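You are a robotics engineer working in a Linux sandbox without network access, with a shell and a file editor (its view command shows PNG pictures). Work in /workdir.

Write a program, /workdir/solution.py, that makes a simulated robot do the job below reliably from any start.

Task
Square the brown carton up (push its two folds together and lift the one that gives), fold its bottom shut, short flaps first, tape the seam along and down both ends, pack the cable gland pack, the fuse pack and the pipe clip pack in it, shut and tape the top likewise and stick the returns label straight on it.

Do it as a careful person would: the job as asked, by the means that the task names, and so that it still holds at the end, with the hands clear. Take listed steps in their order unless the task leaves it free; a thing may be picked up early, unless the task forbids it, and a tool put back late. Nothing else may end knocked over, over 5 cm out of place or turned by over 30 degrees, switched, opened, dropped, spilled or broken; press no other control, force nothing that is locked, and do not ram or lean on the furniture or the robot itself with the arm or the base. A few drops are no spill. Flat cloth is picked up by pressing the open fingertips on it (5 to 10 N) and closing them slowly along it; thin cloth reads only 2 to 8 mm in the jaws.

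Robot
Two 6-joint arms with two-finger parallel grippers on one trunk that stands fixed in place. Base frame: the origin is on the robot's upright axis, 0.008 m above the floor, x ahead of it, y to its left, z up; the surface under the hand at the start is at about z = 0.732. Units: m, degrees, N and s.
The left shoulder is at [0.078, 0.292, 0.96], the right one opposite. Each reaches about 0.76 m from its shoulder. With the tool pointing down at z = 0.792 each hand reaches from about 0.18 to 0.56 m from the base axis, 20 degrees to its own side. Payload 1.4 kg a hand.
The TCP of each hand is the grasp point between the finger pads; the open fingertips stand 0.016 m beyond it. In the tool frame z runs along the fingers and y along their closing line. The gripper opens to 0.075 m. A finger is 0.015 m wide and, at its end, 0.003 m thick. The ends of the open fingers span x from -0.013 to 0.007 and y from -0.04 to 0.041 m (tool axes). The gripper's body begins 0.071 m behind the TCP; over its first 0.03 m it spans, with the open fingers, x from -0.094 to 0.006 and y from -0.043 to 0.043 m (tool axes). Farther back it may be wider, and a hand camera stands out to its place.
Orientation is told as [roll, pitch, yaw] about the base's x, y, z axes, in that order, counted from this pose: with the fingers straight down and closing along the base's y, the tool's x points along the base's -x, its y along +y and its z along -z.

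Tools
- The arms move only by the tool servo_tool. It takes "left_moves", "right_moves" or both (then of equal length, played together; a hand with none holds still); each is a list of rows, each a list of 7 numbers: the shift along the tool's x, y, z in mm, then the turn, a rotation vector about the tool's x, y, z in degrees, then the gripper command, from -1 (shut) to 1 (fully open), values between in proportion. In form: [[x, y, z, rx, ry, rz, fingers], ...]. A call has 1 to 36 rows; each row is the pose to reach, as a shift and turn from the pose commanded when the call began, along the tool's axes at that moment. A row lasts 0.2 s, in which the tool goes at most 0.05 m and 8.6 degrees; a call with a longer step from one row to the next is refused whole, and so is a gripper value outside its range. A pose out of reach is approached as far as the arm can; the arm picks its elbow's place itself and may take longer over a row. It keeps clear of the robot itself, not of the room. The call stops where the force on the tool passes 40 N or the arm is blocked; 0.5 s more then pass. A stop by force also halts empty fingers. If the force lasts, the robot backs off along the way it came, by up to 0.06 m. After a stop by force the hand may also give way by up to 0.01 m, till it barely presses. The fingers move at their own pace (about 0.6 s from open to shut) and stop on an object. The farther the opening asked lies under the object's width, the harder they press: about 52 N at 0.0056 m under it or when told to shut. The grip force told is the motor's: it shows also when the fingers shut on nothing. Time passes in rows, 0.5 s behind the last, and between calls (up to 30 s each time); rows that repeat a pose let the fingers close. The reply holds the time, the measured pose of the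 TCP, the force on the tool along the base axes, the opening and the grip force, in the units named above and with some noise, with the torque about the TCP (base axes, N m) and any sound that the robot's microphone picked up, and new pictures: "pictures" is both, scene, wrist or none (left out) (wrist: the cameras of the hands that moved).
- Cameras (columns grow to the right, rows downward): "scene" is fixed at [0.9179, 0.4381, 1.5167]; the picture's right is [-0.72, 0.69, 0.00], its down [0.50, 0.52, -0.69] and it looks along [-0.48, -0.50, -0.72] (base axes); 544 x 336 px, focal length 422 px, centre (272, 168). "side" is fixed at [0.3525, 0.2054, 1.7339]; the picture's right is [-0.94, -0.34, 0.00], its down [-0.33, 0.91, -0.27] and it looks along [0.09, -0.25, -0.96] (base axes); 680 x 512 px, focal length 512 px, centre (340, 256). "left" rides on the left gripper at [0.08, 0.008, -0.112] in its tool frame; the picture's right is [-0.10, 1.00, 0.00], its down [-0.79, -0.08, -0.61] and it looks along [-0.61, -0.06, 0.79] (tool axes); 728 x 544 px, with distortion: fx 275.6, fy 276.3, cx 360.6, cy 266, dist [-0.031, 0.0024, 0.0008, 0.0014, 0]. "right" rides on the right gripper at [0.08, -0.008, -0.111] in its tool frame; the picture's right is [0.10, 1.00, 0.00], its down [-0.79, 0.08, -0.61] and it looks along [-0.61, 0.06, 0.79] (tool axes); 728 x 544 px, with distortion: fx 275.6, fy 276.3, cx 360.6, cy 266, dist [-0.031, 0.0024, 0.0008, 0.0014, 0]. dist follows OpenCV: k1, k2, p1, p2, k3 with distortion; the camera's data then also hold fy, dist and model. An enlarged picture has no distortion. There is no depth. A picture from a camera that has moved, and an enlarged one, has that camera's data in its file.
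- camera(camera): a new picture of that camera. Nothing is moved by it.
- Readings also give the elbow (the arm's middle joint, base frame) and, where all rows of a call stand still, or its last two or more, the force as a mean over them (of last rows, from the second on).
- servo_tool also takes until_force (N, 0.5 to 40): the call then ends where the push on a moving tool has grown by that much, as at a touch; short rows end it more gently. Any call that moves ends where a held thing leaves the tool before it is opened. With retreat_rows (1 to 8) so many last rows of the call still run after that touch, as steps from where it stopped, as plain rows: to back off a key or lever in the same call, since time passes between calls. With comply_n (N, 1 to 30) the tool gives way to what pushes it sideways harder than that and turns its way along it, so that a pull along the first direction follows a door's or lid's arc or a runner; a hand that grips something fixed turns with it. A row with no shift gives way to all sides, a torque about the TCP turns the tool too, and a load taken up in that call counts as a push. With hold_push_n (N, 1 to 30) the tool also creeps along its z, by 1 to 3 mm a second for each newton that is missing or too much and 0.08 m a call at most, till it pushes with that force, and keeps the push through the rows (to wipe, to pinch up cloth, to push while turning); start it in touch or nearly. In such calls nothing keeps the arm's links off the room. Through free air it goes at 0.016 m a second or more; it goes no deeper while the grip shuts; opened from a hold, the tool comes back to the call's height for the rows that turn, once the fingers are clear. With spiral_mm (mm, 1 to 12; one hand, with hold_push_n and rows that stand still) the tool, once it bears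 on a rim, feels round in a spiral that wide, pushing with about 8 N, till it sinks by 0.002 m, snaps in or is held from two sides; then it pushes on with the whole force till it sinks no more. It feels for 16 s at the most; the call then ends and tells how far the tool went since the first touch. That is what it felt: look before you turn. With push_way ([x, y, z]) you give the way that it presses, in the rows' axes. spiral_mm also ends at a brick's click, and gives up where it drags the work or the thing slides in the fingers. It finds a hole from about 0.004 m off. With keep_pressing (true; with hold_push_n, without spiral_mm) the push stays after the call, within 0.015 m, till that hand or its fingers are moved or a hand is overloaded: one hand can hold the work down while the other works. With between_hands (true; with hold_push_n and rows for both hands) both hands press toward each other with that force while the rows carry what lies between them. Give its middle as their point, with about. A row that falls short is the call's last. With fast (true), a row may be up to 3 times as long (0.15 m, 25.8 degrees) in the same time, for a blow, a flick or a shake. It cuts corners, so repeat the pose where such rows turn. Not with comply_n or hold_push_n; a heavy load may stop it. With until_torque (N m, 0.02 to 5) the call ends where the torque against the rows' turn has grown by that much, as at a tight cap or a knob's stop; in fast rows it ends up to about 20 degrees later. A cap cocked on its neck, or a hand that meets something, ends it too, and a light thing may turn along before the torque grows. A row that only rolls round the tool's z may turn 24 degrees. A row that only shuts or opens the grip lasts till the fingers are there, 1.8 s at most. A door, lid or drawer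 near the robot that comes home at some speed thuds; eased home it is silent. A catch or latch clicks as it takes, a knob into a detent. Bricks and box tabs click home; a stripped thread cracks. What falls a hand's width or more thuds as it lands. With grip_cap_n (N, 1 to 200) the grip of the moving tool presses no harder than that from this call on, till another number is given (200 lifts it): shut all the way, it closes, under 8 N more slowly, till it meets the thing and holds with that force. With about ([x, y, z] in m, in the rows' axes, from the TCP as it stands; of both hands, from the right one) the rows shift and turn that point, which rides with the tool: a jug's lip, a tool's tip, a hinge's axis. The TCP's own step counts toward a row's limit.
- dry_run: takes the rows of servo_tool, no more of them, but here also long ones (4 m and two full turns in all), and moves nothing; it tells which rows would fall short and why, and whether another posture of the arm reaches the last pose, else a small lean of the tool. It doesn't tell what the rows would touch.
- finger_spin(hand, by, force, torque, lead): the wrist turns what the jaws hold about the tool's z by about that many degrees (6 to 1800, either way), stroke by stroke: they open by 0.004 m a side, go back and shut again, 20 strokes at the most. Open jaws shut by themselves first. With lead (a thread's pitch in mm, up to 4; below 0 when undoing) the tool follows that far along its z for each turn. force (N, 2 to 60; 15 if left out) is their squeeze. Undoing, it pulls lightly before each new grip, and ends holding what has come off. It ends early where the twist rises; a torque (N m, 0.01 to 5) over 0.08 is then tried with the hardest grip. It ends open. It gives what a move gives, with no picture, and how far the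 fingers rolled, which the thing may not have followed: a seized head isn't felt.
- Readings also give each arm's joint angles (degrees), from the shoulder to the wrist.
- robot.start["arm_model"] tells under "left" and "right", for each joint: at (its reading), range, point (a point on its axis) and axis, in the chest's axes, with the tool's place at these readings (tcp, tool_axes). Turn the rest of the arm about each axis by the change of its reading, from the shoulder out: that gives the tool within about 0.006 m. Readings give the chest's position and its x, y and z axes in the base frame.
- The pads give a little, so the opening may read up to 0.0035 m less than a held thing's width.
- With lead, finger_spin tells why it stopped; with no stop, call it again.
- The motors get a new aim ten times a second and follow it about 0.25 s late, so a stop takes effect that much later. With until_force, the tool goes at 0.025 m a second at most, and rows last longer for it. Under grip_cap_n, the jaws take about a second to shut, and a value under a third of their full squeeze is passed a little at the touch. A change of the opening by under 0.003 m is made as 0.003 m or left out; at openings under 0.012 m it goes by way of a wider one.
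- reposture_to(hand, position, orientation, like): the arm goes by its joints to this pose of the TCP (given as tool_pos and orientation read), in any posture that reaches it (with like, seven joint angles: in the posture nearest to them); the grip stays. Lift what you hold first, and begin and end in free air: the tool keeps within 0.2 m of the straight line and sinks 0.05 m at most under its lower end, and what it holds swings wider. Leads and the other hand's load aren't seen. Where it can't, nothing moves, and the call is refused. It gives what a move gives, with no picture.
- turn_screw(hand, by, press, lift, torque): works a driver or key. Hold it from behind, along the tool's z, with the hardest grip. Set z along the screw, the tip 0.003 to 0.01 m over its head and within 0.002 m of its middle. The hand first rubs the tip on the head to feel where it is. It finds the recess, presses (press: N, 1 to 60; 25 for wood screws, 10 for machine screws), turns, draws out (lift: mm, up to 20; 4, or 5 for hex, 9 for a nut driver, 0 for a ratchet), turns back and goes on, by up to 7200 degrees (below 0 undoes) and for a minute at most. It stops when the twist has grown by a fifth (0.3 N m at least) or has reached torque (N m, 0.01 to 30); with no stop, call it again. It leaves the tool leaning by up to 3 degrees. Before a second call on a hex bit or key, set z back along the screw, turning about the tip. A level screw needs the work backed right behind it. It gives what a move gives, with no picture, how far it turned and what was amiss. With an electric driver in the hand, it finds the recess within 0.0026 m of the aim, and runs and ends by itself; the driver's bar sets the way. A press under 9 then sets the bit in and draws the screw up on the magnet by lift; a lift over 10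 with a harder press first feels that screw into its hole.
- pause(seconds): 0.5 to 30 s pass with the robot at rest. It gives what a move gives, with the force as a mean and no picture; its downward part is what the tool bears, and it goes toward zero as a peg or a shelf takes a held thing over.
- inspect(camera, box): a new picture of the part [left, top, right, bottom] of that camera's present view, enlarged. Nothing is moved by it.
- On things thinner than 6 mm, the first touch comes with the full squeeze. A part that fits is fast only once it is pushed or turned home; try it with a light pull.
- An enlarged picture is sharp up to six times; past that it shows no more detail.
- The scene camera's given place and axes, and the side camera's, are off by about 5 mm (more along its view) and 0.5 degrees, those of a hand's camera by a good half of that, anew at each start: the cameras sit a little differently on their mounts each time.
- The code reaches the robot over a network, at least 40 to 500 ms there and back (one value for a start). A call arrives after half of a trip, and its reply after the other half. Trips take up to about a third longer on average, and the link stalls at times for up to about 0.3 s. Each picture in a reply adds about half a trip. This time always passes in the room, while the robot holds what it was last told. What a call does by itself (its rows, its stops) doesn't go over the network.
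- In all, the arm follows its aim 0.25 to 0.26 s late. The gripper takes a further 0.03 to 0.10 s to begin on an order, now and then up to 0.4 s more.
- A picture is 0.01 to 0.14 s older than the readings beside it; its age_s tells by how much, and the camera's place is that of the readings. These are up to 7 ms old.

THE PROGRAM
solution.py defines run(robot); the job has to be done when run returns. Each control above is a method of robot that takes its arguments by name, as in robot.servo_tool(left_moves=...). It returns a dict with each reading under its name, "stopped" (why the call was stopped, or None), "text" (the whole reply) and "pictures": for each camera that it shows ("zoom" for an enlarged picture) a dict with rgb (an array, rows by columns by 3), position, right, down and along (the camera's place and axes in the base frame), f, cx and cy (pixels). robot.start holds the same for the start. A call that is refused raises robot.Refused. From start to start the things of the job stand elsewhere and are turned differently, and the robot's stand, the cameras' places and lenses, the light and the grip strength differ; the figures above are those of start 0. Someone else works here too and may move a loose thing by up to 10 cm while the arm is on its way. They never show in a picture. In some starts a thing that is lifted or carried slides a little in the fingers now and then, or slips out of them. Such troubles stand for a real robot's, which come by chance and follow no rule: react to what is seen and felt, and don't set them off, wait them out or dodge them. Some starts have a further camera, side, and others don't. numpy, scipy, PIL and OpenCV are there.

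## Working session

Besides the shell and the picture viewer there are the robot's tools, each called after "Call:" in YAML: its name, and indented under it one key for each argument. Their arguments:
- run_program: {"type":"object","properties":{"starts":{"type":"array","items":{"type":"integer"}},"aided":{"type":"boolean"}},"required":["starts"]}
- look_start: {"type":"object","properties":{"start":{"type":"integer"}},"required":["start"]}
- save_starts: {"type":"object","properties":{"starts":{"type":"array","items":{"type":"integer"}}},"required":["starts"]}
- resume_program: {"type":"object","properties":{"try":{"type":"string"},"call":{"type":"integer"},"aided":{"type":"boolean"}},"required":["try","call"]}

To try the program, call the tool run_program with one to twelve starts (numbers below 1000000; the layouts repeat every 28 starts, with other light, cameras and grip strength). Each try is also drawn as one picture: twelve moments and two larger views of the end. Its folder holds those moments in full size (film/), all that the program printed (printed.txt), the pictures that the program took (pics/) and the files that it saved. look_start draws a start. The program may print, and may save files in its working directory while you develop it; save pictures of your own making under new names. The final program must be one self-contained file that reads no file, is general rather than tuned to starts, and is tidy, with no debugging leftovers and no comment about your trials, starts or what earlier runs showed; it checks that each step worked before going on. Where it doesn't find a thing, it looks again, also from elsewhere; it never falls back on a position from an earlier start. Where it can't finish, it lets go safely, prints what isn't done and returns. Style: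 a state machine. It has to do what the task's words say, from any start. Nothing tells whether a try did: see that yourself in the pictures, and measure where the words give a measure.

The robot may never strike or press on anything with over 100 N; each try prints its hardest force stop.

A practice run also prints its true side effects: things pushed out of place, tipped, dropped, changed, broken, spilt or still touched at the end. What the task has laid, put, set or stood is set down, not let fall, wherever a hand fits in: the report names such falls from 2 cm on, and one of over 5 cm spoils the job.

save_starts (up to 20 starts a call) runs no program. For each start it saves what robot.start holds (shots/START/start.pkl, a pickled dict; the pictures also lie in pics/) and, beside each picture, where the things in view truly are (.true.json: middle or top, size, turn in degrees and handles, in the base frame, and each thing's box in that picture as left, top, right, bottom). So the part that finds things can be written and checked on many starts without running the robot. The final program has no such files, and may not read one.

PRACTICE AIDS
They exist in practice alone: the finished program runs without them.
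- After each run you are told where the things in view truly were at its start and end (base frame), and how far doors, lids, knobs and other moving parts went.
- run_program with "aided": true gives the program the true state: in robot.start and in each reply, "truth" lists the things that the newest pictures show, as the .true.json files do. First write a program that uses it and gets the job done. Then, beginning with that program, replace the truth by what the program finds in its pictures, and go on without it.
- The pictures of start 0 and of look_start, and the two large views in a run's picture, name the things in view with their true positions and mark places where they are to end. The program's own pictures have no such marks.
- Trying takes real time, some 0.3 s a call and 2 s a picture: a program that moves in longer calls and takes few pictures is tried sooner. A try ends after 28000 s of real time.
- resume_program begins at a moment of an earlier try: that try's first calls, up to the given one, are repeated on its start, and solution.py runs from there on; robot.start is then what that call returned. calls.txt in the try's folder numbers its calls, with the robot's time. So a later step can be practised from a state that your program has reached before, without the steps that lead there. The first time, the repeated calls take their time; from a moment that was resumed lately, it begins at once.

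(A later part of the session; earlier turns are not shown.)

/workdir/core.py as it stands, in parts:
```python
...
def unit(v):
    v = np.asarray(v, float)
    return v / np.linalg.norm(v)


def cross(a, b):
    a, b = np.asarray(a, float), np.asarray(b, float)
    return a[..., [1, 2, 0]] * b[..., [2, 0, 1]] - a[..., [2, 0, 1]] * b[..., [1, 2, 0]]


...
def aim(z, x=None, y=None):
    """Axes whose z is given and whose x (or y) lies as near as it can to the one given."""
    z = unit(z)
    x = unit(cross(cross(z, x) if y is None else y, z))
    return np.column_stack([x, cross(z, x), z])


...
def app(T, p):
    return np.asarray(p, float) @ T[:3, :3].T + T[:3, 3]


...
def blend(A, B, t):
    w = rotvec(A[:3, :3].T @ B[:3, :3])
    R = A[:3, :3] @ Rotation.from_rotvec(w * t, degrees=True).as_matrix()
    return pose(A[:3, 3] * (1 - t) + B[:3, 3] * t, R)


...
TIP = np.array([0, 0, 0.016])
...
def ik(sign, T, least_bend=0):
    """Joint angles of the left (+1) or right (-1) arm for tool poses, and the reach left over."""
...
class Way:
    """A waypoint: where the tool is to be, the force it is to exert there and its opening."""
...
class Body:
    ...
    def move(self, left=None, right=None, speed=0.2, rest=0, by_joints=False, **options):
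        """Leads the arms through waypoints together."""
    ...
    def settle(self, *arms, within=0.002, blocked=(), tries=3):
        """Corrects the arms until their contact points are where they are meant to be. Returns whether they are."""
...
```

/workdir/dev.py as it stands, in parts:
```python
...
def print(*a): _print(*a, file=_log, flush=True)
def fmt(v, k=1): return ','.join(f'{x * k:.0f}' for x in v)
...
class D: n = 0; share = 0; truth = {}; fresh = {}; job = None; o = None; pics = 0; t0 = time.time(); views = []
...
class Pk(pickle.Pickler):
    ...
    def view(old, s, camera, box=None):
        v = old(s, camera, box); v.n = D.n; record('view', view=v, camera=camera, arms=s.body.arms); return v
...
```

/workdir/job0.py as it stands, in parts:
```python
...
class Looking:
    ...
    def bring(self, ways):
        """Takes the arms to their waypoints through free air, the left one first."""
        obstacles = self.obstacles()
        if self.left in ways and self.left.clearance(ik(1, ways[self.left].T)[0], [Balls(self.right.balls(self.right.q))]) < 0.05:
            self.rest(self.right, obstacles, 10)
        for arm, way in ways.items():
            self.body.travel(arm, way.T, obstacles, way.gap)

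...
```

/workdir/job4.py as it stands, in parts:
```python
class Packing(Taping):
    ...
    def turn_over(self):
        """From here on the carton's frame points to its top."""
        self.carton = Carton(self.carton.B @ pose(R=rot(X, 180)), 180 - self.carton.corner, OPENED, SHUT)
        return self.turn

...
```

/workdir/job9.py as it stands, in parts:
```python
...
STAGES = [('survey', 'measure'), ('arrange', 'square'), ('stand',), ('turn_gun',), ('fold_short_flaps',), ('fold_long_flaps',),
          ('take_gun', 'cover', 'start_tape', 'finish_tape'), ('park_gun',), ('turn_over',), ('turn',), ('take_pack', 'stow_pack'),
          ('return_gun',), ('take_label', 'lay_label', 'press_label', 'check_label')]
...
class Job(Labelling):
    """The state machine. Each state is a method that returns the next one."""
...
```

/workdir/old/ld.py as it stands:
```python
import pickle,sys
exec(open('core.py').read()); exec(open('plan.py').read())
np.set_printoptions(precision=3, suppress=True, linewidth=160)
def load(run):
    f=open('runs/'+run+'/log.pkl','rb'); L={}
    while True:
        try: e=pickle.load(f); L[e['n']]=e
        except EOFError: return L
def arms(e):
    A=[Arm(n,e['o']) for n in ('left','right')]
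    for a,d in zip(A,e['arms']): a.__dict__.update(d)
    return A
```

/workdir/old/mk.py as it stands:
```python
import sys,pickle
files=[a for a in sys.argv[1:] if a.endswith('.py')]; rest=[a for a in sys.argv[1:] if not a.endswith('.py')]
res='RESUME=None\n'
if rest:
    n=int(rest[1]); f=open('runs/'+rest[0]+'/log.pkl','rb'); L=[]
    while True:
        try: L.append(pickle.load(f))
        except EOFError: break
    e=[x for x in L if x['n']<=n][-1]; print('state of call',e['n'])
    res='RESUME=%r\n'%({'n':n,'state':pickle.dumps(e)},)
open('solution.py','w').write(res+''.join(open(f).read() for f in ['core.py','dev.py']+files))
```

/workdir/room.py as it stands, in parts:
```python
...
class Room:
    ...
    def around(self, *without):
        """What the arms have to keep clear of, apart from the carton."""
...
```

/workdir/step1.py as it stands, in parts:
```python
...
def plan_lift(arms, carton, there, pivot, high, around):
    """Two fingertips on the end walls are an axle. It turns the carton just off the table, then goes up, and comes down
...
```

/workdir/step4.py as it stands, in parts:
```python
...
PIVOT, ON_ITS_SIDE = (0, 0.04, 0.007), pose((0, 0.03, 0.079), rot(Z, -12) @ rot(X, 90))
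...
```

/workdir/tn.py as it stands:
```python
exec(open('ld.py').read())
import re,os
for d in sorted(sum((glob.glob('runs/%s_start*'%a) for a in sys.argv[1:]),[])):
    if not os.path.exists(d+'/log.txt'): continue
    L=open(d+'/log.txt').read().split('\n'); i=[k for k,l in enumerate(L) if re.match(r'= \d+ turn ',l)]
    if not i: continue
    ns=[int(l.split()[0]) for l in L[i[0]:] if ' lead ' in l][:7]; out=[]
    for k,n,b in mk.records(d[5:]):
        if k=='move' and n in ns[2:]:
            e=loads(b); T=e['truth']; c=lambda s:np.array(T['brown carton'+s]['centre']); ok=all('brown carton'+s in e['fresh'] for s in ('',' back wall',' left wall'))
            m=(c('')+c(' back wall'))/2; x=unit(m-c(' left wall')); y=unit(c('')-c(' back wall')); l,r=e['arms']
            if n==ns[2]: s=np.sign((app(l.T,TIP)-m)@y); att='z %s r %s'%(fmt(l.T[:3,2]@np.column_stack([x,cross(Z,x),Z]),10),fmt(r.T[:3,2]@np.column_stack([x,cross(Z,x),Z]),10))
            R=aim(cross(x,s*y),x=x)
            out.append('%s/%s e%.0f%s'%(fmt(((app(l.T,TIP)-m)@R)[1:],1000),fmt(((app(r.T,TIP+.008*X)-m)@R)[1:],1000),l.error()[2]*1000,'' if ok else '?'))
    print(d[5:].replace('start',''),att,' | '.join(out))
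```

```bash
cd /workdir && for r in 149 150 151; do echo == $r; grep -v '^~' runs/${r}_start105/log.txt | cut -c1-170 | head -24; done; python3 tn.py 144 148
```

```text
== 149
= 367 turn_over 383s wall 87 bbf=90 ftf=2 lbf=90 rbf=90 @389,-137,858 y-43 t90
= 367 turn 383s wall 87 bbf=90 ftf=2 lbf=90 rbf=90 @389,-137,858 y-43 t90
  368 travel l 311,-9,852 e -1,2,-4 F -1,1,1 g 0 # wall 87 bbf=90 fbf=90 ftf=2 lbf=90 rbf=90 @444,-84,858 y-43 t90 
  369 travel r 519,-199,866 e -0,4,5 F -0,-1,-0 g 0 # wall 87 bbf=90 fbf=90 ftf=2 lbf=90 rbf=90 @444,-84,858 y-43 t90 
  374 settle l 313,-11,855 e 1,-1,-1 F -2,2,1 g 0 | r 518,-201,860 e -1,1,-2 F -0,-1,-0 g 0 # wall 87 bbf=90 fbf=90 ftf=2 lbf=90 rbf=90 @444,-84,858 y-43 t90 
  375 settle r 521,-202,857 e 1,0,-4 F -0,-2,0 g 0 # wall 87 bbf=90 fbf=90 ftf=2 lbf=90 rbf=90 @444,-84,858 y-43 t90 
  376 settle r 517,-204,859 e -2,-1,-2 F -0,-1,1 g 0 # wall 87 bbf=90 fbf=90 ftf=2 lbf=90 rbf=90 @444,-84,858 y-43 t90 
  377 lead l 329,-29,856 e -1,-1,1 F 3,-3,-3 g 0 | r 500,-189,858 e -1,-4,-3 F -0,0,0 g 0 # wall 87 bbf=90 fbf=90 lbf=90 rbf=90 @446,-85,858 y-43 t90 
  378 lead l 330,-29,855 e 0,-2,-0 F 3,-3,-1 g 0 | r 499,-188,857 e -2,-3,-4 F -2,2,0 g 0 # wall 87 bbf=90 fbf=90 lbf=90 rbf=90 @446,-85,858 y-43 t90 
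  379 lead l 330,-29,856 e 1,-2,0 F 6,-6,-1 g 0 | r 497,-187,858 e -4,-2,-3 F -5,5,0 g 0 # wall 87 bbf=90 fbf=90 lbf=90 rbf=90 @445,-85,858 y-43 t90 
  380 lead l 332,-32,868 e 2,-4,9 F 6,-6,-1 g 0 | r 500,-187,861 e -1,-2,-3 F -6,4,1 g 0 # wall 87 bbf=90 fbf=90 lbf=90 rbf=90 @446,-86,861 y-42 t91 
  381 lead l 361,7,867 e 0,-5,9 F -1,-0,4 g 0 | r 487,-183,860 e -1,-1,-4 F -4,6,1 g 0 # wall 87 bbf=90 fbf=90 lbf=90 rbf=90 @460,-73,860 y-56 t91 
  382 lead l 370,-1,956 e 10,-12,33 F -0,-1,1 g 0 | r 468,-163,933 e -20,19,4 F -0,0,2 g 0 # wall 87 bbf=90 fbf=90 lbf=90 rbf=90 @385,-110,810 y-57 t180 
  383 lead l 342,37,924 e -3,0,0 F -4,5,4 g 0 | r 503,-207,930 e -1,-0,1 F -0,-0,-0 g 0 # wall 87 bbf=90 fbf=90 lbf=90 rbf=90 @385,-110,810 y-57 t180 
!SETBACK 383 the carton has slipped from between the hands ['turn:2456', 'lift_by_walls:2185', 'lead:2175']
turn: the carton has slipped from between the hands
  384 come_away l 342,37,923 e -3,0,0 F -3,4,3 g 0 | r 503,-207,930 e -1,-0,1 F -0,-0,-0 g 0 # wall 87 bbf=90 fbf=90 lbf=90 rbf=90 @385,-110,810 y-57 t180 
  385 travel l 307,300,1021 e -1,0,-1 F -0,0,1 g 0 # wall 87 bbf=90 fbf=90 lbf=90 rbf=90 @385,-110,810 y-57 t180 
  386 travel r 309,-300,1022 e 1,-0,-0 F -0,-0,1 g 0 # wall 87 bbf=90 fbf=90 rbf=90 @383,-107,887 y-57 t180 
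= 386 turn 405s wall 87 bbf=90 fbf=90 rbf=90 @383,-107,887 y-57 t180
  387 travel l 310,-13,852 e -1,1,-4 F -2,2,2 g 0 # wall 87 bbf=90 fbf=90 lbf=90 rbf=90 @385,-111,810 y-57 t180 
  388 travel r 520,-205,861 e 1,1,-1 F -0,0,-1 g 0 # wall 87 bbf=90 fbf=90 lbf=90 rbf=90 @385,-111,810 y-57 t180 
= 392 turn 414s wall 87 bbf=90 fbf=90 lbf=90 rbf=90 @385,-111,810 y-57 t180
  393 travel l 300,4,853 e 2,-0,-2 F -1,0,0 g 0 # wall 87 bbf=90 fbf=90 lbf=90 rbf=90 @385,-111,810 y-57 t180 
== 150
= 367 exp 1s wall 87 bbf=90 ftf=2 lbf=90 rbf=90 @389,-137,858 y-43 t90
  368 travel l 364,47,864 e -3,-1,-6 F -1,2,1 g 0 # wall 87 bbf=90 fbf=90 ftf=2 lbf=90 rbf=90 @444,-84,858 y-43 t90 
  369 travel r 573,-142,880 e -1,3,4 F -1,-1,-0 g 0 # wall 87 bbf=90 fbf=90 lbf=90 rbf=90 @444,-84,858 y-43 t90 
  370 settle l 366,46,871 e -1,-2,1 F -1,4,1 g 0 | r 573,-145,872 e -1,0,-3 F -1,-1,-0 g 0 # wall 87 bbf=90 fbf=90 lbf=90 rbf=90 @444,-84,858 y-43 t90 
  371 settle l 369,47,871 e 2,-0,2 F -1,3,1 g 0 | r 575,-145,875 e 0,-0,-1 F -1,-1,-0 g 0 # wall 87 bbf=90 fbf=90 lbf=90 rbf=90 @444,-84,858 y-43 t90 
  372 settle l 369,47,871 e 2,0,1 F -1,3,1 g 0 # wall 87 bbf=90 fbf=90 lbf=90 rbf=90 @444,-84,858 y-43 t90 
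  373 lead l 387,32,870 e 2,2,1 F 0,-1,-1 g 0 | r 559,-130,872 e 2,-2,-3 F 0,1,-0 g 0 # wall 87 bbf=90 fbf=90 lbf=90 rbf=90 @444,-84,858 y-43 t90 
  374 lead l 388,33,867 e 3,3,-2 F 1,-2,0 g 0 | r 556,-128,871 e -1,-1,-4 F -2,2,-0 g 0 # wall 87 bbf=90 fbf=90 lbf=90 rbf=90 @443,-82,858 y-44 t90 
  375 lead l 390,33,867 e 5,3,-2 F 4,-4,0 g 0 | r 554,-127,872 e -3,1,-3 F -5,5,-0 g 0 # wall 87 bbf=90 fbf=90 lbf=90 rbf=90 @444,-80,858 y-45 t90 
  379 lead l 391,33,874 e 6,3,1 F 4,-4,1 g 0 | r 554,-127,880 e -2,-0,1 F -4,5,0 g 0 # wall 87 bbf=90 fbf=90 lbf=90 rbf=90 @446,-79,862 y-46 t90 
  383 lead l 364,12,879 e 3,1,6 F 3,-5,0 g 0 | r 486,-180,874 e -3,2,-5 F -4,4,3 g 0 # wall 87 bbf=90 fbf=90 lbf=90 rbf=90 @388,-112,859 y-56 t89 
  387 lead l 363,12,890 e 2,1,4 F 3,-6,-0 g 0 | r 485,-179,887 e -3,3,-4 F -3,4,2 g 0 # wall 87 bbf=90 fbf=90 lbf=90 rbf=90 @388,-112,868 y-56 t82 
  391 lead l 363,13,902 e 2,1,4 F 4,-6,-0 g 0 | r 484,-179,900 e -4,2,-4 F -3,4,2 g 0 # wall 87 bbf=90 fbf=90 lbf=90 rbf=90 @389,-110,875 y-56 t73 
  395 lead l 363,12,916 e 3,1,5 F 4,-6,0 g 0 | r 485,-180,914 e -3,2,-2 F -3,4,2 g 0 # wall 87 bbf=90 fbf=90 lbf=90 rbf=90 @394,-107,881 y-56 t58 
  399 lead l 371,8,937 e 10,-3,14 F 1,-2,-0 g 0 | r 473,-163,935 e -15,19,6 F -1,-0,2 g 0 # wall 88 bbf=90 fbf=90 lbf=90 rbf=90 @412,-74,810 y-63 t0 
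Not done: pack the cable gland pack, pack the fuse pack, pack the pipe clip pack, fold the top, tape the top, put the tape gun back, stick the label on straight.
= end 402 34s wall 88 bbf=90 fbf=90 lbf=90 rbf=90 @412,-74,810 y-63 t0
== 151
= 367 exp 0s wall 87 bbf=90 ftf=2 lbf=90 rbf=90 @389,-137,858 y-43 t90
  368 travel l 312,-9,852 e -0,1,-3 F -2,2,2 g 0 # wall 87 bbf=90 fbf=90 ftf=2 lbf=90 rbf=90 @444,-84,858 y-43 t90 
  369 travel r 518,-199,866 e -1,3,4 F -0,-1,-0 g 0 # wall 87 bbf=90 fbf=90 ftf=2 lbf=90 rbf=90 @444,-84,858 y-43 t90 
  370 settle l 313,-10,855 e 1,1,-0 F -4,4,4 g 0 | r 519,-201,861 e -0,1,-0 F -1,-2,0 g 0 # wall 87 bbf=90 fbf=90 ftf=2 lbf=90 rbf=90 @444,-84,858 y-43 t90 
  371 lead l 329,-30,855 e -1,-2,-0 F 1,-1,-1 g 0 | r 503,-187,857 e 1,-2,-4 F -0,0,-0 g 0 # wall 87 bbf=90 fbf=90 lbf=90 rbf=90 @446,-85,858 y-43 t90 
  372 lead l 330,-29,856 e 0,-1,-0 F 3,-3,-1 g 0 | r 501,-186,857 e -0,-1,-4 F -2,2,-0 g 0 # wall 87 bbf=90 fbf=90 lbf=90 rbf=90 @446,-85,858 y-43 t90 
  373 lead l 332,-29,855 e 2,-1,-0 F 7,-6,1 g 0 | r 499,-184,858 e -2,1,-3 F -8,7,0 g 0 # wall 87 bbf=90 fbf=90 lbf=90 rbf=90 @443,-86,858 y-42 t90 
  377 lead l 333,-31,864 e 3,-3,6 F 6,-5,2 g 0 | r 500,-185,859 e -1,0,-5 F -9,7,1 g 0 # wall 87 bbf=90 fbf=90 lbf=90 rbf=90 @444,-88,860 y-42 t91 
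  381 lead l 364,4,874 e 4,-7,15 F 3,-5,2 g 0 | r 489,-182,858 e 1,-1,-6 F -6,9,1 g 0 # wall 87 bbf=90 fbf=90 lbf=90 rbf=90 @460,-76,866 y-56 t90 
  385 lead l 368,4,914 e 7,-7,23 F 6,-10,-2 g 0 | r 489,-183,890 e 1,-1,-7 F -7,9,1 g 0 # wall 87 bbf=90 fbf=90 lbf=90 rbf=90 @462,-76,889 y-57 t109 
  389 lead l 369,3,932 e 8,-8,28 F 7,-10,-2 g 0 | r 488,-183,900 e 0,-1,-9 F -7,9,2 g 0 # wall 87 bbf=90 fbf=90 lbf=90 rbf=90 @459,-76,897 y-57 t119 
  393 lead l 371,2,945 e 10,-10,31 F 5,-8,-1 g 0 | r 488,-184,908 e 0,-3,-12 F -7,9,2 g 0 # wall 87 bbf=90 fbf=90 lbf=90 rbf=90 @457,-78,902 y-57 t127 
  397 lead l 371,2,956 e 10,-9,33 F 5,-9,-2 g 0 | r 488,-184,918 e -0,-3,-11 F -7,9,2 g 0 # wall 87 bbf=90 fbf=90 lbf=90 rbf=90 @456,-78,912 y-57 t128 
  401 lead l 416,27,901 e 27,-3,46 F 4,-10,-3 g 0 | r 521,-170,862 e 4,-6,2 F -5,12,-1 g 0 # wall 87 bbf=90 fbf=90 lbf=90 rbf=90 rtf=2 @497,-64,873 y-61 t137 
Not done: pack the cable gland pack, pack the fuse pack, pack the pipe clip pack, fold the top, tape the top, put the tape gun back, stick the label on straight.
= end 401 34s wall 87 bbf=90 fbf=90 lbf=90 rbf=90 rtf=2 @497,-64,873 y-61 t137
144_100 z 9,-2,-3 r -5,8,-3 32,2/46,9 e3 | 33,-2/47,9 e9 | 33,-1/48,10 e14 | 27,-0/41,2 e2 | 43,6/46,6 e-1
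144_103 z 9,-2,-3 r -5,8,-3 29,8/41,9 e0 | 30,3/42,10 e4 | 28,1/43,10 e7 | 47,3/44,8 e8 | 46,8/45,10 e6
144_105 z 9,-2,-3 r -6,7,-3 32,3/38,7 e-0 | 32,-4/39,7 e5 | 34,-5/41,6 e8 | 149,-40/119,-44 e36 | 113,-102/114,-115 e0
144_107 z 9,-2,-3 r -5,8,-3 25,5/37,5 e-0 | 27,-1/37,6 e5 | 25,-2/38,6 e6 | 43,-3/41,2 e5 | 47,4/44,5 e4
144_108 z 9,-2,-3 r -5,8,-3 28,7/37,10 e0 | 28,1/37,10 e5 | 28,2/38,10 e6 | 51,3/40,4 e4 | 44,7/42,6 e4
144_95 z 9,-3,-3 r -5,8,-3 31,6/43,9 e2 | 30,-0/43,10 e7 | 30,-2/44,9 e10 | 50,5/44,9 e9 | 45,7/47,10 e6
144_96 z 9,-2,-3 r -6,8,-3 31,6/41,7 e0 | 29,2/41,7 e2 | 29,1/42,7 e6 | 44,0/40,6 e3 | 42,9/41,8 e2
144_97 z 9,-0,-3 r -6,8,-3 27,4/40,8 e3 | 27,-1/40,8 e7 | 25,1/40,9 e9 | 47,1/41,6 e3 | 45,5/43,6 e3
148_410 z 9,-2,-3 r -5,8,-3 28,5/41,9 e1 | 27,-0/41,8 e5 | 30,-1/41,9 e9 | 49,3/45,7 e8 | 45,5/49,7 e4
148_411 z 8,-3,-5 r -5,8,-3 32,7/46,8 e2 | 32,7/46,7 e5 | 29,1/46,8 e6 | 49,0/41,8 e2 | 43,4/41,10 e4
148_416 z 9,-2,-3 r -5,8,-3 30,4/39,6 e2 | 29,-2/39,6 e6 | 31,-0/40,6 e5 | 51,13/52,5 e12 | 86,-5/43,20 e44
```

```bash
cd /workdir && cat > x2.py <<'EOF'
def rel(self):
    T=D.truth; c=lambda s:np.array(T['brown carton'+s]['centre']); ok=[('brown carton'+s in D.fresh)*1 for s in ('',' back wall',' left wall',' right wall')]
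    m=(c('')+c(' back wall'))/2; x=unit(c(' right wall')-c(' left wall')); y=unit(c('')-c(' back wall'))
    R=aim(cross(x,y),x=x)
    print('     rel',ok,fmt((app(self.left.T,TIP)-m)@R,1000),'/',fmt((app(self.right.T,TIP+.008*X)-m)@R,1000),'x',fmt(x,100),'y',fmt(y,100),'ql',self.left.q.round(1),'dq',(ik(1,self.left.command)[0]-ik(1,self.left.told)[0]).round(1))
def exp(self):
    self.turn_over()
    body, carton = self.body, self.carton
    there=self.work @ ON_ITS_SIDE
    path, plans = plan_lift(body.arms, carton, there, PIVOT, self.room.z + 0.187, self.room.around())
    print('att',[ (path[1][:3,0]*a.sign@p.poses[1,:3,:3]).round(2) for a,p in zip(body.arms,plans)],[ (path[4][:3,0]*a.sign@p.poses[4,:3,:3]).round(2) for a,p in zip(body.arms,plans)], plans[0].poses[1,:3,:3])
    def lead(k, squeeze, lift=0.0, speed=0.06,t=1):
        body.move(*(Way(blend(plan.poses[k-1],plan.poses[k],t), arm.sign * squeeze * path[k][:3, 0] + lift * Z) for arm, plan in zip(body.arms, plans)), speed=speed, pictures='scene'); rel(self)
    self.bring({arm: Way(plan.poses[0], gap=0) for arm, plan in zip(body.arms, plans)})
    body.settle(*body.arms)
    S=7
    for squeeze in (0, 3, S): lead(1, squeeze)
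    for k in (2, 3): lead(k, S, 0.5, 0.04)
    for t in (.3,.5,.6,.65,.7,.75,.8,.85,.9,.95,1): lead(4, S, 0.5, 0.04,t); self.eyes.view('left',[230,170,500,400])
    lead(5,S,0.5,0.04)
Job.exp=exp; STAGES.append(('exp',))
EOF
python3 mk.py 144_start105 turn as=exp x2.py
```

```text
resume 144_start105 367
```

Call:
resume_program:
  try: "144_start105"
  call: 367
  aided: true

```text
start 105: the program ran to its end; ended at 568 s after 33 calls; force stops 0; side effects: pk carton is still touched; picture: runs/152_start105/film.png
truly, at the start (base frame, m): brown carton middle [0.396, -0.005, 0.733], turned -69.0 degrees; cable gland pack middle [0.306, 0.358, 0.752], turned -68.0 degrees; brown carton inside top [0.354, -0.021, 0.81], turned -69.0 degrees; fuse pack middle [0.484, 0.485, 0.742], turned -54.0 degrees; pipe clip pack middle [0.546, 0.209, 0.751], turned 132.0 degrees; returns label middle [0.544, 0.347, 0.807], turned -82.0 degrees; brown carton left bottom flap middle [0.304, -0.003, 0.74], turned to 0.0 degrees (shut 90.0, open 0.0); brown carton front bottom flap middle [0.313, -0.037, 0.733], turned to 0.0 degrees (shut 90.0, open 0.0); brown carton left wall middle [0.383, 0.028, 0.74], turned to 2.0 degrees (shut 90.0, open 0.0); brown carton back bottom flap middle [0.368, -0.177, 0.743], turned to 0.0 degrees (shut 90.0, open 0.0); brown carton left top flap middle [0.462, 0.058, 0.74], turned to 0.0 degrees (shut 90.0, open 0.0); brown carton back wall middle [0.45, -0.145, 0.743], turned to 178.0 degrees (shut 90.0, open 0.0); brown carton front top flap middle [0.479, 0.027, 0.733], turned to 0.0 degrees (shut 90.0, open 0.0); brown carton right bottom flap middle [0.384, -0.208, 0.736], turned to -0.0 degrees (shut 90.0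, open 0.0); brown carton right wall middle [0.463, -0.178, 0.736], turned to 2.0 degrees (shut 90.0, open 0.0); brown carton back top flap middle [0.533, -0.113, 0.743], turned to 0.0 degrees (shut 90.0, open 0.0)
truly, at the end (base frame, m): brown carton middle [0.451, -0.06, 0.887], turned -56.0 degrees; cable gland pack middle [0.306, 0.358, 0.752], turned -68.0 degrees; fuse pack middle [0.484, 0.485, 0.742], turned -54.0 degrees; pipe clip pack middle [0.546, 0.209, 0.751], turned 132.0 degrees; returns label middle [0.544, 0.347, 0.807], turned -82.0 degrees; brown carton right wall middle [0.516, -0.155, 0.81], turned to 87.4 degrees (shut 90.0, open 0.0); brown carton left wall middle [0.39, 0.03, 0.81], turned to 87.4 degrees (shut 90.0, open 0.0); brown carton left bottom flap middle [0.45, 0.024, 0.812], turned to 89.9 degrees (shut 90.0, open 0.0); brown carton right top flap middle [0.446, -0.203, 0.81], turned to 0.0 degrees (shut 90.0, open 0.0); brown carton right bottom flap middle [0.533, -0.097, 0.809], turned to 89.9 degrees (shut 90.0, open 0.0); brown carton front bottom flap middle [0.493, -0.032, 0.849], turned to 90.2 degrees (shut 90.0, open 0.0); brown carton left top flap middle [0.32, -0.018, 0.81], turned to 0.0 degrees (shut 90.0, open 0.0); brown carton front top flap middle [0.378, -0.11, 0.886], turned to 1.5 degrees (shut 90.0, open 0.0); brown carton back bottom flap middle [0.496, -0.037, 0.772], turned to 90.2 degrees (shut 90.0, open 0.0); brown carton back wall middle [0.455, -0.066, 0.733], turned to 92.6 degrees (shut 90.0, open 0.0); brown carton back top flap middle [0.381, -0.116, 0.734], turned to 1.1 degrees (shut 90.0, open 0.0)
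truly, parts that move: brown carton left bottom flap turns from 90 (shut) to 0 (open) degrees: 0 at the start, 0 to 90 on the way, 89.9 at the end; brown carton front bottom flap turns from 90 (shut) to 0 (open) degrees: 0 at the start, 0 to 90.3 on the way, 90.2 at the end; brown carton left wall turns from 90 (shut) to 0 (open) degrees: 2 at the start, 2 to 87.4 on the way, 87.4 at the end; brown carton back bottom flap turns from 90 (shut) to 0 (open) degrees: 0 at the start, 0 to 90.3 on the way, 90.2 at the end; brown carton left top flap turns from 90 (shut) to 0 (open) degrees: 0 at the start, 0 to 0 on the way, 0 at the end; brown carton back wall turns from 90 (shut) to 0 (open) degrees: 178 at the start, 92.6 to 178 on the way, 92.6 at the end; brown carton front top flap turns from 90 (shut) to 0 (open) degrees: 0 at the start, 0 to 1.8 on the way, 1.5 at the end; brown carton right bottom flap turns from 90 (shut) to 0 (open) degrees: -0 at the start, -0 to 90 on the way, 89.9 at the end
```

```bash
cd /workdir && grep -v '^~' runs/152_start105/log.txt | sed 's/# wall.*@/@/; s/ g 0//g' | cut -c1-190 | head -60
```

```text
= 367 exp 0s wall 87 bbf=90 ftf=2 lbf=90 rbf=90 @389,-137,858 y-43 t90
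att [array([-0.32,  0.2 ,  0.93]), array([0.34, 0.74, 0.58])] [array([-0.35, -0.05,  0.94]), array([0.18, 0.64, 0.75])] [[-0.106  0.817  0.566]
 [ 0.345  0.565 -0.75 ]
 [-0.933  0.115 -0.342]]
  368 travel l 311,-10,853 e -1,1,-3 F -1,1,1 @444,-84,858 y-43 t90 
  369 travel r 518,-200,865 e -1,3,4 F -0,-1,-0 @444,-84,858 y-43 t90 
  370 settle l 312,-10,853 e 1,1,-2 F -1,1,1 | r 519,-202,861 e 0,1,-1 F -0,-1,0 @444,-84,858 y-43 t90 
  371 settle l 314,-12,858 e 2,-1,3 F -4,5,3 @444,-84,858 y-43 t90 
  372 settle l 312,-11,857 e -0,-1,1 F -4,5,4 @444,-84,858 y-43 t90 
  373 lead l 328,-29,856 e -2,-1,1 F 2,-2,-1 | r 501,-186,858 e -0,-1,-4 F -0,-0,-0 @445,-84,858 y-43 t90 
     rel [1, 1, 1, 1] -123,41,2 / 108,40,6 x 72,-69,0 y -71,-70,0 ql [ 50.3  15.5 152.8 -57.8  86.9  -8. ] dq [-0.1  0.6 -0.1 -0.4  0.2  0. ]
  374 lead l 329,-29,856 e -1,-1,1 F 3,-3,-0 | r 500,-186,858 e -1,-0,-4 F -2,2,-0 @445,-84,858 y-43 t90 
     rel [1, 1, 1, 1] -122,39,2 / 107,41,6 x 73,-68,0 y -71,-70,0 ql [ 50.4  15.6 152.6 -57.6  87.1  -8.1] dq [-0.2  0.3 -0.7 -2.8  0.3  0. ]
  375 lead l 330,-29,857 e 0,-1,2 F 5,-5,-0 | r 499,-185,859 e -2,0,-3 F -5,5,0 @442,-86,859 y-42 t91 
     rel [1, 1, 1, 1] -122,33,2 / 105,40,7 x 74,-67,0 y -70,-72,1 ql [ 50.4  15.7 152.6 -58.1  87.4  -8.1] dq [-0.4 -0.2 -1.7 -5.2  0.5 -0.3]
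  376 lead l 331,-31,868 e 1,-3,9 F 5,-5,0 | r 501,-185,860 e -0,0,-4 F -6,4,1 @444,-86,860 y-42 t91 
     rel [1, 1, 1, 1] -122,34,-7 / 105,40,6 x 75,-66,-0 y -69,-72,1 ql [ 50.4  13.9 152.6 -57.7  87.3  -8.1] dq [-0.4 -0.6 -1.9 -5.3  0.7 -0.2]
  377 lead l 360,8,867 e -1,-4,9 F 1,-2,2 | r 488,-182,860 e -0,0,-5 F -4,6,1 @456,-74,859 y-55 t91 
     rel [1, 1, 1, 1] -122,32,-8 / 105,42,6 x 58,-82,0 y -84,-54,1 ql [ 39.7  13.2 154.3 -58.4  76.9 -11.7] dq [ 0.2 -0.6 -1.3 -4.2 -1.2 -0.3]
  378 lead l 361,8,886 e -0,-4,8 F 3,-5,0 | r 488,-182,881 e -0,0,-2 F -4,6,1 @459,-73,872 y-56 t102 
     rel [1, 1, 1, 1] -122,39,-7 / 105,43,5 x 56,-83,0 y -83,-51,21 ql [ 39.7   7.7 153.2 -51.8  76.8 -11.8] dq [ 0.2 -0.6 -2.1 -4.2 -1.1 -0.1]
  380 lead l 362,9,898 e 1,-2,8 F 4,-6,-0 | r 487,-182,894 e -1,-0,-2 F -4,6,1 @458,-73,879 y-56 t111 
     rel [1, 1, 1, 1] -122,39,-6 / 105,42,5 x 55,-83,-0 y -80,-48,36 ql [ 39.4   4.4 152.2 -47.5  76.7 -12. ] dq [ 0.5 -0.8 -2.  -4.1 -1.   0. ]
  382 lead l 362,9,905 e 1,-3,8 F 4,-6,-0 | r 487,-182,901 e -1,0,-2 F -5,6,1 @458,-73,881 y-57 t117 
     rel [1, 1, 1, 1] -122,41,-5 / 105,44,5 x 55,-83,-1 y -77,-45,45 ql [ 39.4   2.7 151.8 -45.5  76.8 -12. ] dq [ 0.5 -0.7 -2.1 -3.8 -1.   0. ]
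  384 lead l 362,9,907 e 2,-3,6 F 3,-5,0 | r 488,-181,903 e -0,0,-3 F -5,5,1 @458,-74,882 y-57 t120 
     rel [1, 1, 1, 1] -122,42,-5 / 105,43,5 x 55,-84,-0 y -75,-45,49 ql [ 39.4   2.4 151.4 -44.7  76.7 -12. ] dq [ 0.5 -1.2 -2.1 -3.6 -1.   0. ]
  386 lead l 362,9,910 e 1,-3,6 F 2,-4,1 | r 488,-182,908 e 0,0,-2 F -4,6,1 @456,-74,882 y-57 t126 
     rel [1, 1, 1, 1] -122,43,-3 / 105,43,5 x 55,-84,-1 y -70,-41,58 ql [ 39.5   1.7 151.3 -43.9  76.9 -11.9] dq [ 0.4 -1.2 -2.2 -3.3 -1.2 -0.1]
  388 lead l 362,9,913 e 1,-3,6 F 3,-5,0 | r 488,-182,911 e -0,0,-2 F -4,6,1 @428,-92,861 y-59 t173 
     rel [1, 1, 1, 1] -122,48,11 / 105,46,7 x 52,-86,-2 y 10,8,99 ql [ 39.4   0.9 151.  -42.8  76.7 -12. ] dq [ 0.5 -1.2 -2.2 -3.3 -1.   0. ]
  390 lead l 362,9,915 e 1,-2,5 F 2,-4,0 | r 487,-182,913 e -1,0,-3 F -4,6,1 @437,-86,858 y-59 t174 
     rel [1, 1, 1, 1] -122,55,10 / 105,52,7 x 52,-85,-2 y -9,-4,100 ql [ 39.5   0.1 150.8 -41.8  76.8 -12. ] dq [ 0.5 -1.2 -2.3 -3.3 -1.   0. ]
  392 lead l 362,9,918 e 1,-2,5 F 3,-4,0 | r 487,-182,917 e -1,0,-2 F -4,6,1 @438,-85,858 y-59 t172 
     rel [1, 1, 1, 1] -122,59,9 / 105,56,7 x 52,-85,-2 y -12,-5,99 ql [ 39.4  -0.5 150.6 -41.   76.8 -11.9] dq [ 0.5 -1.2 -2.4 -3.  -1.  -0. ]
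  394 lead l 361,10,921 e 0,-2,5 F 2,-4,1 | r 487,-181,920 e -1,1,-2 F -4,6,1 @434,-89,856 y-59 t179 
     rel [1, 1, 1, 0] -122,64,17 / 104,60,2 x 47,-88,-1 y -2,3,100 ql [ 39.5  -1.3 150.3 -39.9  76.9 -11.9] dq [ 0.4 -1.1 -2.5 -3.1 -1.2 -0. ]
  396 lead l 370,-4,955 e 9,-16,35 F -2,2,1 | r 468,-162,931 e -20,20,5 F 0,0,1 @451,-65,810 y-56 t180 
     rel [1, 1, 1, 1] -96,145,34 / 88,116,45 x 55,-83,0 y -3,4,100 ql [ 40.   -2.5 148.3 -42.5  76.5 -11.9] dq [-0.1 -0.6 -0.8  0.6 -0.8 -0.1]
  398 lead l 370,-4,958 e 9,-16,35 F -2,2,1 | r 468,-162,935 e -20,20,6 F 0,0,1 @451,-65,810 y-56 t180 
     rel [1, 1, 1, 1] -95,148,34 / 88,120,46 x 55,-83,0 y -3,4,100 ql [ 40.   -3.1 147.8 -41.6  76.4 -11.9] dq [-0.  -0.7 -0.7  0.7 -0.6 -0. ]
  400 lead l 401,8,899 e 11,-22,44 F -2,3,0 | r 498,-138,895 e -19,26,34 F 1,2,-5 @453,-63,810 y-56 t180 
     rel [1, 1, 1, 0] -88,89,5 / 85,80,8 x 55,-84,0 y -3,4,100 ql [ 33.9  16.1 150.  -64.8  69.9 -14.1] dq [-0.5  0.6 -0.2  2.  -0.6 -0.4]
Not done: pack the cable gland pack, pack the fuse pack, pack the pipe clip pack, fold the top, tape the top, put the tape gun back, stick the label on straight.
= end 400 43s wall 87 bbf=90 fbf=90 lbf=90 rbf=90 @453,-63,810 y-56 t180
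```

```bash
cd /workdir && awk '/^= [0-9]+ turn_over/{f=1} f' runs/148_start416/log.txt | sed 's/wall [0-9]* .*@/@/; s/ g 0//g' | grep -v settle | cut -c1-150 | head -48; grep -n "def \|^class " see.py
```

```text
= 363 turn_over 477s @436,-88,868 y-41 t90
= 363 turn 477s @436,-88,868 y-41 t90
  364 travel l 302,-23,861 e -0,1,-2 F -3,2,2 # @436,-88,868 y-41 t90 
  365 travel r 517,-206,857 e 1,1,2 F -2,-1,0 # @436,-88,868 y-41 t90 
~ 369 carton 0.767337807606264 4 share 0.77 434,-84,870 y-40.7 c91 0,0,0,0 # @436,-88,868 y-41 t90
  373 lead l 321,-41,863 e -0,-1,1 F 2,-2,-2 | r 497,-193,854 e -0,-2,-1 F -1,0,1 # @438,-90,868 y-40 t90 
  374 lead l 322,-41,864 e 1,-2,1 F 4,-4,-2 | r 495,-191,855 e -2,-1,-0 F -2,2,1 # @438,-90,868 y-39 t90 
  375 lead l 323,-42,865 e 3,-2,2 F 5,-5,-1 | r 495,-190,856 e -2,0,1 F -5,5,1 # @436,-92,869 y-38 t91 
  376 lead l 324,-42,872 e 3,-2,6 F 5,-4,1 | r 495,-190,858 e -2,1,-1 F -5,4,1 # @436,-92,869 y-38 t91 
  377 lead l 365,2,871 e -1,-5,5 F 1,-2,3 | r 488,-190,858 e -1,1,-1 F -4,5,1 # @460,-80,870 y-55 t91 
  378 lead l 369,4,943 e 3,-3,12 F 4,-6,-1 | r 488,-190,923 e -1,1,0 F -3,6,1 # @436,-94,885 y-60 t175 
  379 lead l 402,0,906 e 7,-24,44 F -1,2,0 | r 505,-155,855 e -12,18,0 F 0,1,0 # @440,-50,820 y-48 t180 
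  380 lead l 392,36,905 e 14,-14,42 F -0,1,-4 | r 532,-197,858 e -1,1,3 F -1,-1,-0 # @430,-16,820 y-50 t180 
!SETBACK 380 the carton has slipped from between the hands ['turn:2456', 'lift_by_walls:2185', 'lead:2175']
turn: the carton has slipped from between the hands
  381 come_away l 392,36,905 e 14,-14,42 F -1,2,-4 | r 532,-197,858 e -1,1,3 F -1,-1,-0 # @430,-16,820 y-50 t180 
  382 travel r 305,-300,1022 e -2,-0,-0 F -0,-0,0 # @430,-16,820 y-50 t180 
  383 retrace l 392,36,905 e 14,-14,42 F -1,1,-4 # @430,-16,820 y-50 t180 
  384 travel l 308,300,1023 e 0,0,1 F -0,0,2 # @474,56,897 y-64 t180 
= 384 turn 504s @474,56,897 y-64 t180
  385 travel l 302,-22,861 e 0,1,-2 F -4,3,3 # @492,15,820 y-47 t180 
  386 travel r 516,-211,855 e 1,-2,-1 F 1,1,-1 # @492,15,820 y-47 t180 
~ 390 carton 0.0 4 share 0.36 434,-84,870 y-40.7 c91 0,0,0,0 # @492,15,820 y-47 t180
~ 390 carton 0.8228438228438228 4 share 0.82 488,19,822 y-46.7 c90 0,0,0,0 # @492,15,820 y-47 t180
~ 390 carton 0.0 4 share 0.36 460,-70,870 y-58.6 c91 0,0,0,0 # @492,15,820 y-47 t180
= 390 turn 512s @492,15,820 y-47 t180
  391 travel l 389,116,861 e 2,-0,-1 F 0,0,-1 # @492,15,820 y-47 t180 
  392 travel r 587,-87,867 e 3,-1,-2 F 0,1,-1 # @492,15,820 y-47 t180 
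~ 396 carton 0.7275 4 share 0.73 488,19,822 y-46.6 c90 0,0,0,0 # @492,15,820 y-47 t180
  400 lead l 405,99,863 e 1,1,1 F 1,-2,-0 | r 567,-68,868 e 0,0,-1 F 0,1,-0 # @496,12,820 y-47 t180 
  401 lead l 407,99,861 e 3,1,-1 F 2,-3,0 | r 565,-67,868 e -2,1,0 F -2,3,-1 # @498,14,820 y-49 t180 
  402 lead l 410,99,861 e 6,1,-1 F 4,-5,0 | r 564,-66,869 e -2,2,1 F -5,5,-1 # @501,15,820 y-51 t180 
  403 lead l 408,99,862 e 4,1,-4 F 4,-5,1 | r 563,-66,871 e -4,2,0 F -5,5,-0 # @500,14,822 y-51 t179 
  404 lead l 386,21,865 e -2,0,-0 F 4,-7,0 | r 509,-169,871 e -6,4,-0 F -3,4,2 # @456,-80,822 y-58 t179 
  405 lead l 387,20,879 e -1,-0,0 F 4,-6,-0 | r 511,-168,882 e -4,5,-2 F -3,4,2 # @458,-80,832 y-58 t179 
  406 lead l 397,22,868 e 3,-2,6 F 3,-4,0 | r 522,-166,871 e -0,2,3 F -3,6,1 # @470,-78,822 y-58 t179 
  407 lead l 396,23,866 e 2,-2,4 F 1,-1,0 | r 523,-167,867 e 1,2,-1 F -1,2,0 # @469,-77,820 y-58 t180 
  408 lead l 396,24,864 e 2,-1,2 F -0,0,0 | r 524,-169,867 e 2,-1,-1 F 0,0,0 # @469,-77,820 y-58 t180 
  409 lead l 380,46,861 e -1,-0,-2 F -1,1,0 | r 532,-189,870 e -3,1,2 F 0,-1,1 # @469,-77,820 y-58 t180 
  410 travel l 306,300,1021 e -1,-0,-1 F -1,1,4 # @469,-77,820 y-58 t180 
  411 travel r 309,-300,1021 e 2,-0,-1 F -0,-0,0 # @467,-74,897 y-58 t180 
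~ 415 carton 0.8652575957727873 4 share 0.87 466,-72,822 y-57.8 c92 0,0,0,0 # @467,-74,897 y-58 t180
= 415 turn 541s @467,-74,897 y-58 t180
= 415 stand 541s @467,-74,897 y-58 t180
  416 travel r 309,-300,1021 e 1,-0,-1 F -0,-0,1 # @467,-74,897 y-58 t180 
  417 travel l 348,-162,899 e 0,-1,2 F 0,0,0 g 50 # @469,-77,820 y-58 t180 
~ 421 carton 0.8401898734177216 4 share 0.84 465,-72,822 y-57.4 c92 0,0,0,0 # @469,-77,820 y-58 t180
  422 lift_by_flap l 389,-133,898 e -0,1,-4 F 0,-0,-0 g 30 # @469,-77,820 y-58 t180 
9:def grid(low, high, step, z):
14:def ramp(value, low, high):
18:def sample(image, px, outside=0):
23:class View:
26:    def __init__(self, picture, gains=(1, 1, 1), tint=0):
40:    def balance(self, card=None):
53:    def hide(self, balls):
60:    def colour(self, name):
86:    def read(self, colour, points):
92:    def project(self, points):
96:    def rays(self, px):
101:    def mask(self, pieces):
108:    def outline(self, pieces, step):
125:        def outward(a, b):
136:    def edges(self, pieces, colour, reach):
158:def misses(camera, corners, rays, ends):
166:def fit(views, shape, colour, guess, spread, reaches=(0.016, 0.008, 0.004)):
174:        def off(x):
183:def place(x, z):
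187:def spot_of(T):
191:def search(views, pieces, colour, middle, radius, step, yaws):
210:def patches(views, colour, low, high, z, size, count=3):
224:class Eyes:
227:    def __init__(self, body):
235:    def view(self, camera, box=None):
250:    def close_up(self, camera, point, radius):
259:    def close_ups(self, point, radius):
```

```bash
cd /workdir && sed -n 23,135p see.py; sed -n 224,262p see.py; for s in 416 417; do cat runs/147_start$s/printed.txt | head; ls runs/147_start$s/pics | grep png | tail -60 | tr '\n' ' '; done
```

```text
class View:
    """A picture without distortion and colour cast, the pose of its camera, and which parts are hidden."""

    def __init__(self, picture, gains=(1, 1, 1), tint=0):
        self.f = np.array([picture['f'], picture.get('fy', picture['f'])])
        self.centre = np.array([picture['cx'], picture['cy']]) - 0.5
        self.T = pose(picture['position'], aim(picture['along'], x=picture['right']))
        rgb = np.asarray(picture['rgb'], np.float32)
        if picture.get('dist') is not None:
            K = np.eye(3)
            K[:2] = np.column_stack([np.diag(self.f), self.centre])
            rgb = cv2.undistort(rgb + 1, K, np.array(picture['dist'], float)) - 1
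        self.hidden = cv2.dilate(np.uint8(rgb.max(-1) < 0), np.ones((5, 5)))
        self.gains, self.tint = np.float32(gains), tint
        self.rgb = cv2.GaussianBlur(rgb.clip(0), (0, 0), 0.7) * self.gains
        self.colours = {}

    def balance(self, card=None):
        """Evens out brightness and colour cast, by the table or better by a patch of the carton. Returns
        the gains that do it and how brown the table looks then."""
        table = self.rgb[self.mask([cuboid((0.5, 1.0, 0), (0.55, 0, 0.74))]) > self.hidden]
        patch = self.rgb[self.mask([] if card is None else [card]) > self.hidden]
        if len(table) > 500:
            table = table[table.sum(1).argsort()[len(table) // 6:len(table) // 2]].mean(0)
            gains = CARD_COLOUR / np.median(patch, 0) if len(patch) > 100 else np.sqrt(TABLE_COLOUR / table)
            gains = np.float32(gains * TABLE_COLOUR.sum() / (gains @ table))
            self.gains, self.tint = self.gains * gains, max(0, (gains * table) @ [1, 0, -1])
            self.rgb, self.colours = self.rgb * gains, {}
        return self.gains, self.tint

    def hide(self, balls):
        p = app(inv(self.T), balls[:, :3])
        sizes = self.f[0] * balls[:, 3] * np.linalg.norm(p, axis=1) ** 0.5 / p[:, 2].clip(0.01) ** 1.5
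        for px, size, depth, radius in zip(self.project(balls[:, :3]), sizes, p[:, 2], balls[:, 3]):
            if depth > 1.5 * radius:
                cv2.circle(self.hidden, (int(px[0]), int(px[1])), int(size) + 1, 1, -1)

    def colour(self, name):
        """How much each pixel is of a colour, from 0 to 1. The white label of a pack counts with its colour."""
        if name not in self.colours:
            r, g, b = np.moveaxis(np.log(self.rgb + 6), -1, 0)
            warm, dull = r - g, g - b
            strong = ramp(np.ptp(self.rgb, axis=-1), 12, 24)
            red = ramp(warm, 0.35, 0.6) * ramp(warm - dull, 0.1, 0.3)
            yellow = ramp(dull - 2 * warm.clip(0), 0.12, 0.3) * ramp(dull, 0.25, 0.4) * ramp(warm, -0.2, -0.1)
            like = {'red': lambda: strong * red,
                    'yellow': lambda: strong * yellow,
                    'green': lambda: strong * ramp(-warm, 0.15, 0.35) * ramp(dull, 0, 0.12),
                    'blue': lambda: strong * ramp(b - r, 0.3, 0.55) * ramp(-dull, 0.05, 0.15),
                    'brown': lambda: (ramp(self.rgb[..., 0] - self.rgb[..., 2] - self.tint, 6, 20) * (1 - red) * (1 - yellow)
                                      * ramp(r - b, 0.26, 0.4) * ramp(warm, 0.02, 0.1)),
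                    'orange': lambda: strong * ramp(r - b, 0.2, 1.4),
                    'white': lambda: ramp(self.rgb.min(-1), 120, 180) * (1 - ramp(np.abs(r - b), 0.15, 0.3)),
                    'light': lambda: g / 6}[name]().astype(np.float32)
            if name in ('red', 'yellow', 'green'):
                patches = cv2.morphologyEx(np.uint8(like > 0.5), cv2.MORPH_CLOSE, np.ones((5, 5)))
                filled = np.zeros_like(like)
                for patch in cv2.findContours(patches, cv2.RETR_EXTERNAL, cv2.CHAIN_APPROX_SIMPLE)[0]:
                    cv2.fillConvexPoly(filled, cv2.convexHull(patch), 1)
                like = np.maximum(like, filled * ramp(self.rgb.min(-1), 70, 100))
            self.colours = dict([*self.colours.items(), (name, like)][-2:])
        return self.colours[name]

    def read(self, colour, points):
        """How much of a colour shows at rows of points, and which of them are in sight."""
        px = self.project(points)
        seen = sample(self.hidden, px, 1) == 0
        return sample(self.colour(colour), px) * seen, seen

    def project(self, points):
        p = app(inv(self.T), points)
        return (p[..., :2] / np.maximum(p[..., 2:], 0.002) * self.f + self.centre).clip(-20000, 20000)

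    def rays(self, px):
        """The directions, in the camera's axes, in which it sees pixels."""
        xy = (px - self.centre) / self.f
        return np.concatenate([xy, np.ones_like(xy[..., :1])], -1)

    def mask(self, pieces):
        """Where convex pieces lie in the picture."""
        mask = np.zeros(self.hidden.shape, np.uint8)
        for piece in pieces:
            cv2.fillConvexPoly(mask, cv2.convexHull(self.project(piece).round().astype(np.int32)), 1)
        return mask

    def outline(self, pieces, step):
        """Points on the outline of convex pieces, their outward normals in the picture, and the corners
        they lie between."""
        corners = np.concatenate(pieces)
        px = self.project(corners)
        ahead = app(inv(self.T), corners)[:, 2] > 0.02
        first, found, hulls = 0, [], []
        for piece in pieces:
            hull = first + cv2.convexHull(px[first:first + len(piece)].astype(np.float32), returnPoints=False)[:, 0]
            first += len(piece)
            hulls.append(px[hull])
            for i, j in zip(hull, np.roll(hull, -1)):
                count = round(np.linalg.norm(corners[i] - corners[j]) / step - 0.2) * int(ahead[i] and ahead[j])
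                found += [(i, j, (k + 0.5) / count) for k in range(count)]
        i, j, t = np.reshape(found, (-1, 3)).T
        i, j, t = i.astype(int), j.astype(int), t[:, None]

        def outward(a, b):
            return (b - a)[:, ::-1] * [1, -1] / (np.linalg.norm(b - a, axis=1, keepdims=True) + 1e-9)

        points, normals = corners[i] * (1 - t) + corners[j] * t, outward(px[i], px[j])
        beside = self.project(points) + np.multiply.outer([0.4, 3], normals)
        free = np.ones(len(points), bool)
        for hull in hulls:
            sides = outward(hull, np.roll(hull, -1, 0))
            free &= ((beside @ sides.T - dot(hull, sides)).max(-1) > 0).all(0)
        return points[free], normals[free], np.column_stack([i, j])[free]

class Eyes:
    """The cameras, with what is known about their colour cast and how they sit on their mounts."""

    def __init__(self, body):
        self.body = body
        pictures = body.robot.start['pictures']
        self.fixed = {name: dict(pictures[name], rgb=np.shape(pictures[name]['rgb']))
                      for name in ('scene', 'side') if name in pictures}
        self.tones = {name: () for name in pictures}
        self.mounts = {name: pose() for name in pictures}

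    def view(self, camera, box=None):
        if box is None:
            picture = self.body.robot.camera(camera=camera)['pictures'][camera]
        else:
            picture = self.body.robot.inspect(camera=camera, box=box)['pictures']['zoom']
        view = View(picture, *self.tones[camera])
        for arm in self.body.arms:
            if arm.name == camera:
                view.T = arm.T @ inv(arm.told) @ view.T
        view.T = view.T @ self.mounts[camera]
        for arm in self.body.arms:
            view.hide(arm.balls(arm.q))
        view.hide(SHELF)
        return view

    def close_up(self, camera, point, radius):
        """An enlarged view of a place from a fixed camera, or None if it lies outside its picture."""
        data = self.fixed[camera]
        way = np.subtract(point, data['position'])
        scale = data['f'] / (way @ data['along'])
        middle = np.array([data['cx'] + scale * (way @ data['right']), data['cy'] + scale * (way @ data['down'])])
        low, high = (np.clip(middle + s * scale * radius, 0, data['rgb'][1::-1]).astype(int) for s in (-1, 1))
        return self.view(camera, [*low.tolist(), *high.tolist()]) if (high - low > scale * radius).all() else None

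    def close_ups(self, point, radius):
        return [view for view in (self.close_up(camera, point, radius) for camera in self.fixed) if view]
stand: an arm has fallen short
turn: the carton has slipped from between the hands
turn: the carton has slipped from between the hands
turn: the carton has slipped from between the hands
turn: the carton has slipped from between the hands
turn: the carton has slipped from between the hands
turn: the carton has slipped from between the hands
Not done: pack the cable gland pack, pack the fuse pack, pack the pipe clip pack, fold the top, tape the top, put the tape gun back, stick the label on straight.
329_zoom.png 332_right.png 352_zoom.png 353_zoom.png 354_left.png 386_right.png 394_zoom.png 395_right.png 399_zoom.png 400_zoom.png 401_left.png 402_right.png 421_zoom.png 422_zoom.png 423_left.png 424_right.png 427_zoom.png 428_zoom.png 430_left.png 434_zoom.png 435_zoom.png 436_left.png 439_zoom.png 440_zoom.png 441_left.png 444_zoom.png 445_zoom.png 446_left.png 450_zoom.png 451_zoom.png 452_left.png 453_right.png 470_zoom.png 471_zoom.png 472_left.png 473_right.png 476_zoom.png 477_zoom.png 478_left.png 479_right.png 494_zoom.png 495_zoom.png 496_left.png 497_right.png 512_zoom.png 513_zoom.png 514_left.png 515_right.png 518_zoom.png 519_zoom.png 520_left.png 521_right.png 537_zoom.png 538_zoom.png 539_left.png 540_right.png 543_zoom.png 544_zoom.png 545_left.png 546_right.png start_tape: an arm has been stopped
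turn: the carton has slipped from between the hands
turn: the carton has slipped from between the hands
turn: the carton has slipped from between the hands
turn: the carton has slipped from between the hands
turn: the carton has slipped from between the hands
turn: the carton has slipped from between the hands
Not done: pack the cable gland pack, pack the fuse pack, pack the pipe clip pack, fold the top, tape the top, put the tape gun back, stick the label on straight.
355_right.png 361_right.png 363_right.png 371_zoom.png 372_zoom.png 373_right.png 375_right.png 382_right.png 383_zoom.png 384_zoom.png 385_left.png 387_zoom.png 388_zoom.png 389_left.png 399_zoom.png 400_zoom.png 403_right.png 421_zoom.png 422_zoom.png 423_left.png 455_right.png 465_zoom.png 466_zoom.png 467_right.png 470_zoom.png 471_zoom.png 472_left.png 473_right.png 492_zoom.png 493_zoom.png 494_left.png 495_right.png 498_zoom.png 499_zoom.png 500_left.png 501_right.png 514_zoom.png 515_zoom.png 516_left.png 517_right.png 534_zoom.png 535_zoom.png 536_left.png 537_right.png 550_zoom.png 551_zoom.png 552_left.png 553_right.png 556_zoom.png 557_zoom.png 558_left.png 559_right.png 562_zoom.png 563_zoom.png 564_left.png 565_right.png 577_zoom.png 578_zoom.png 579_left.png 580_right.png 
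```

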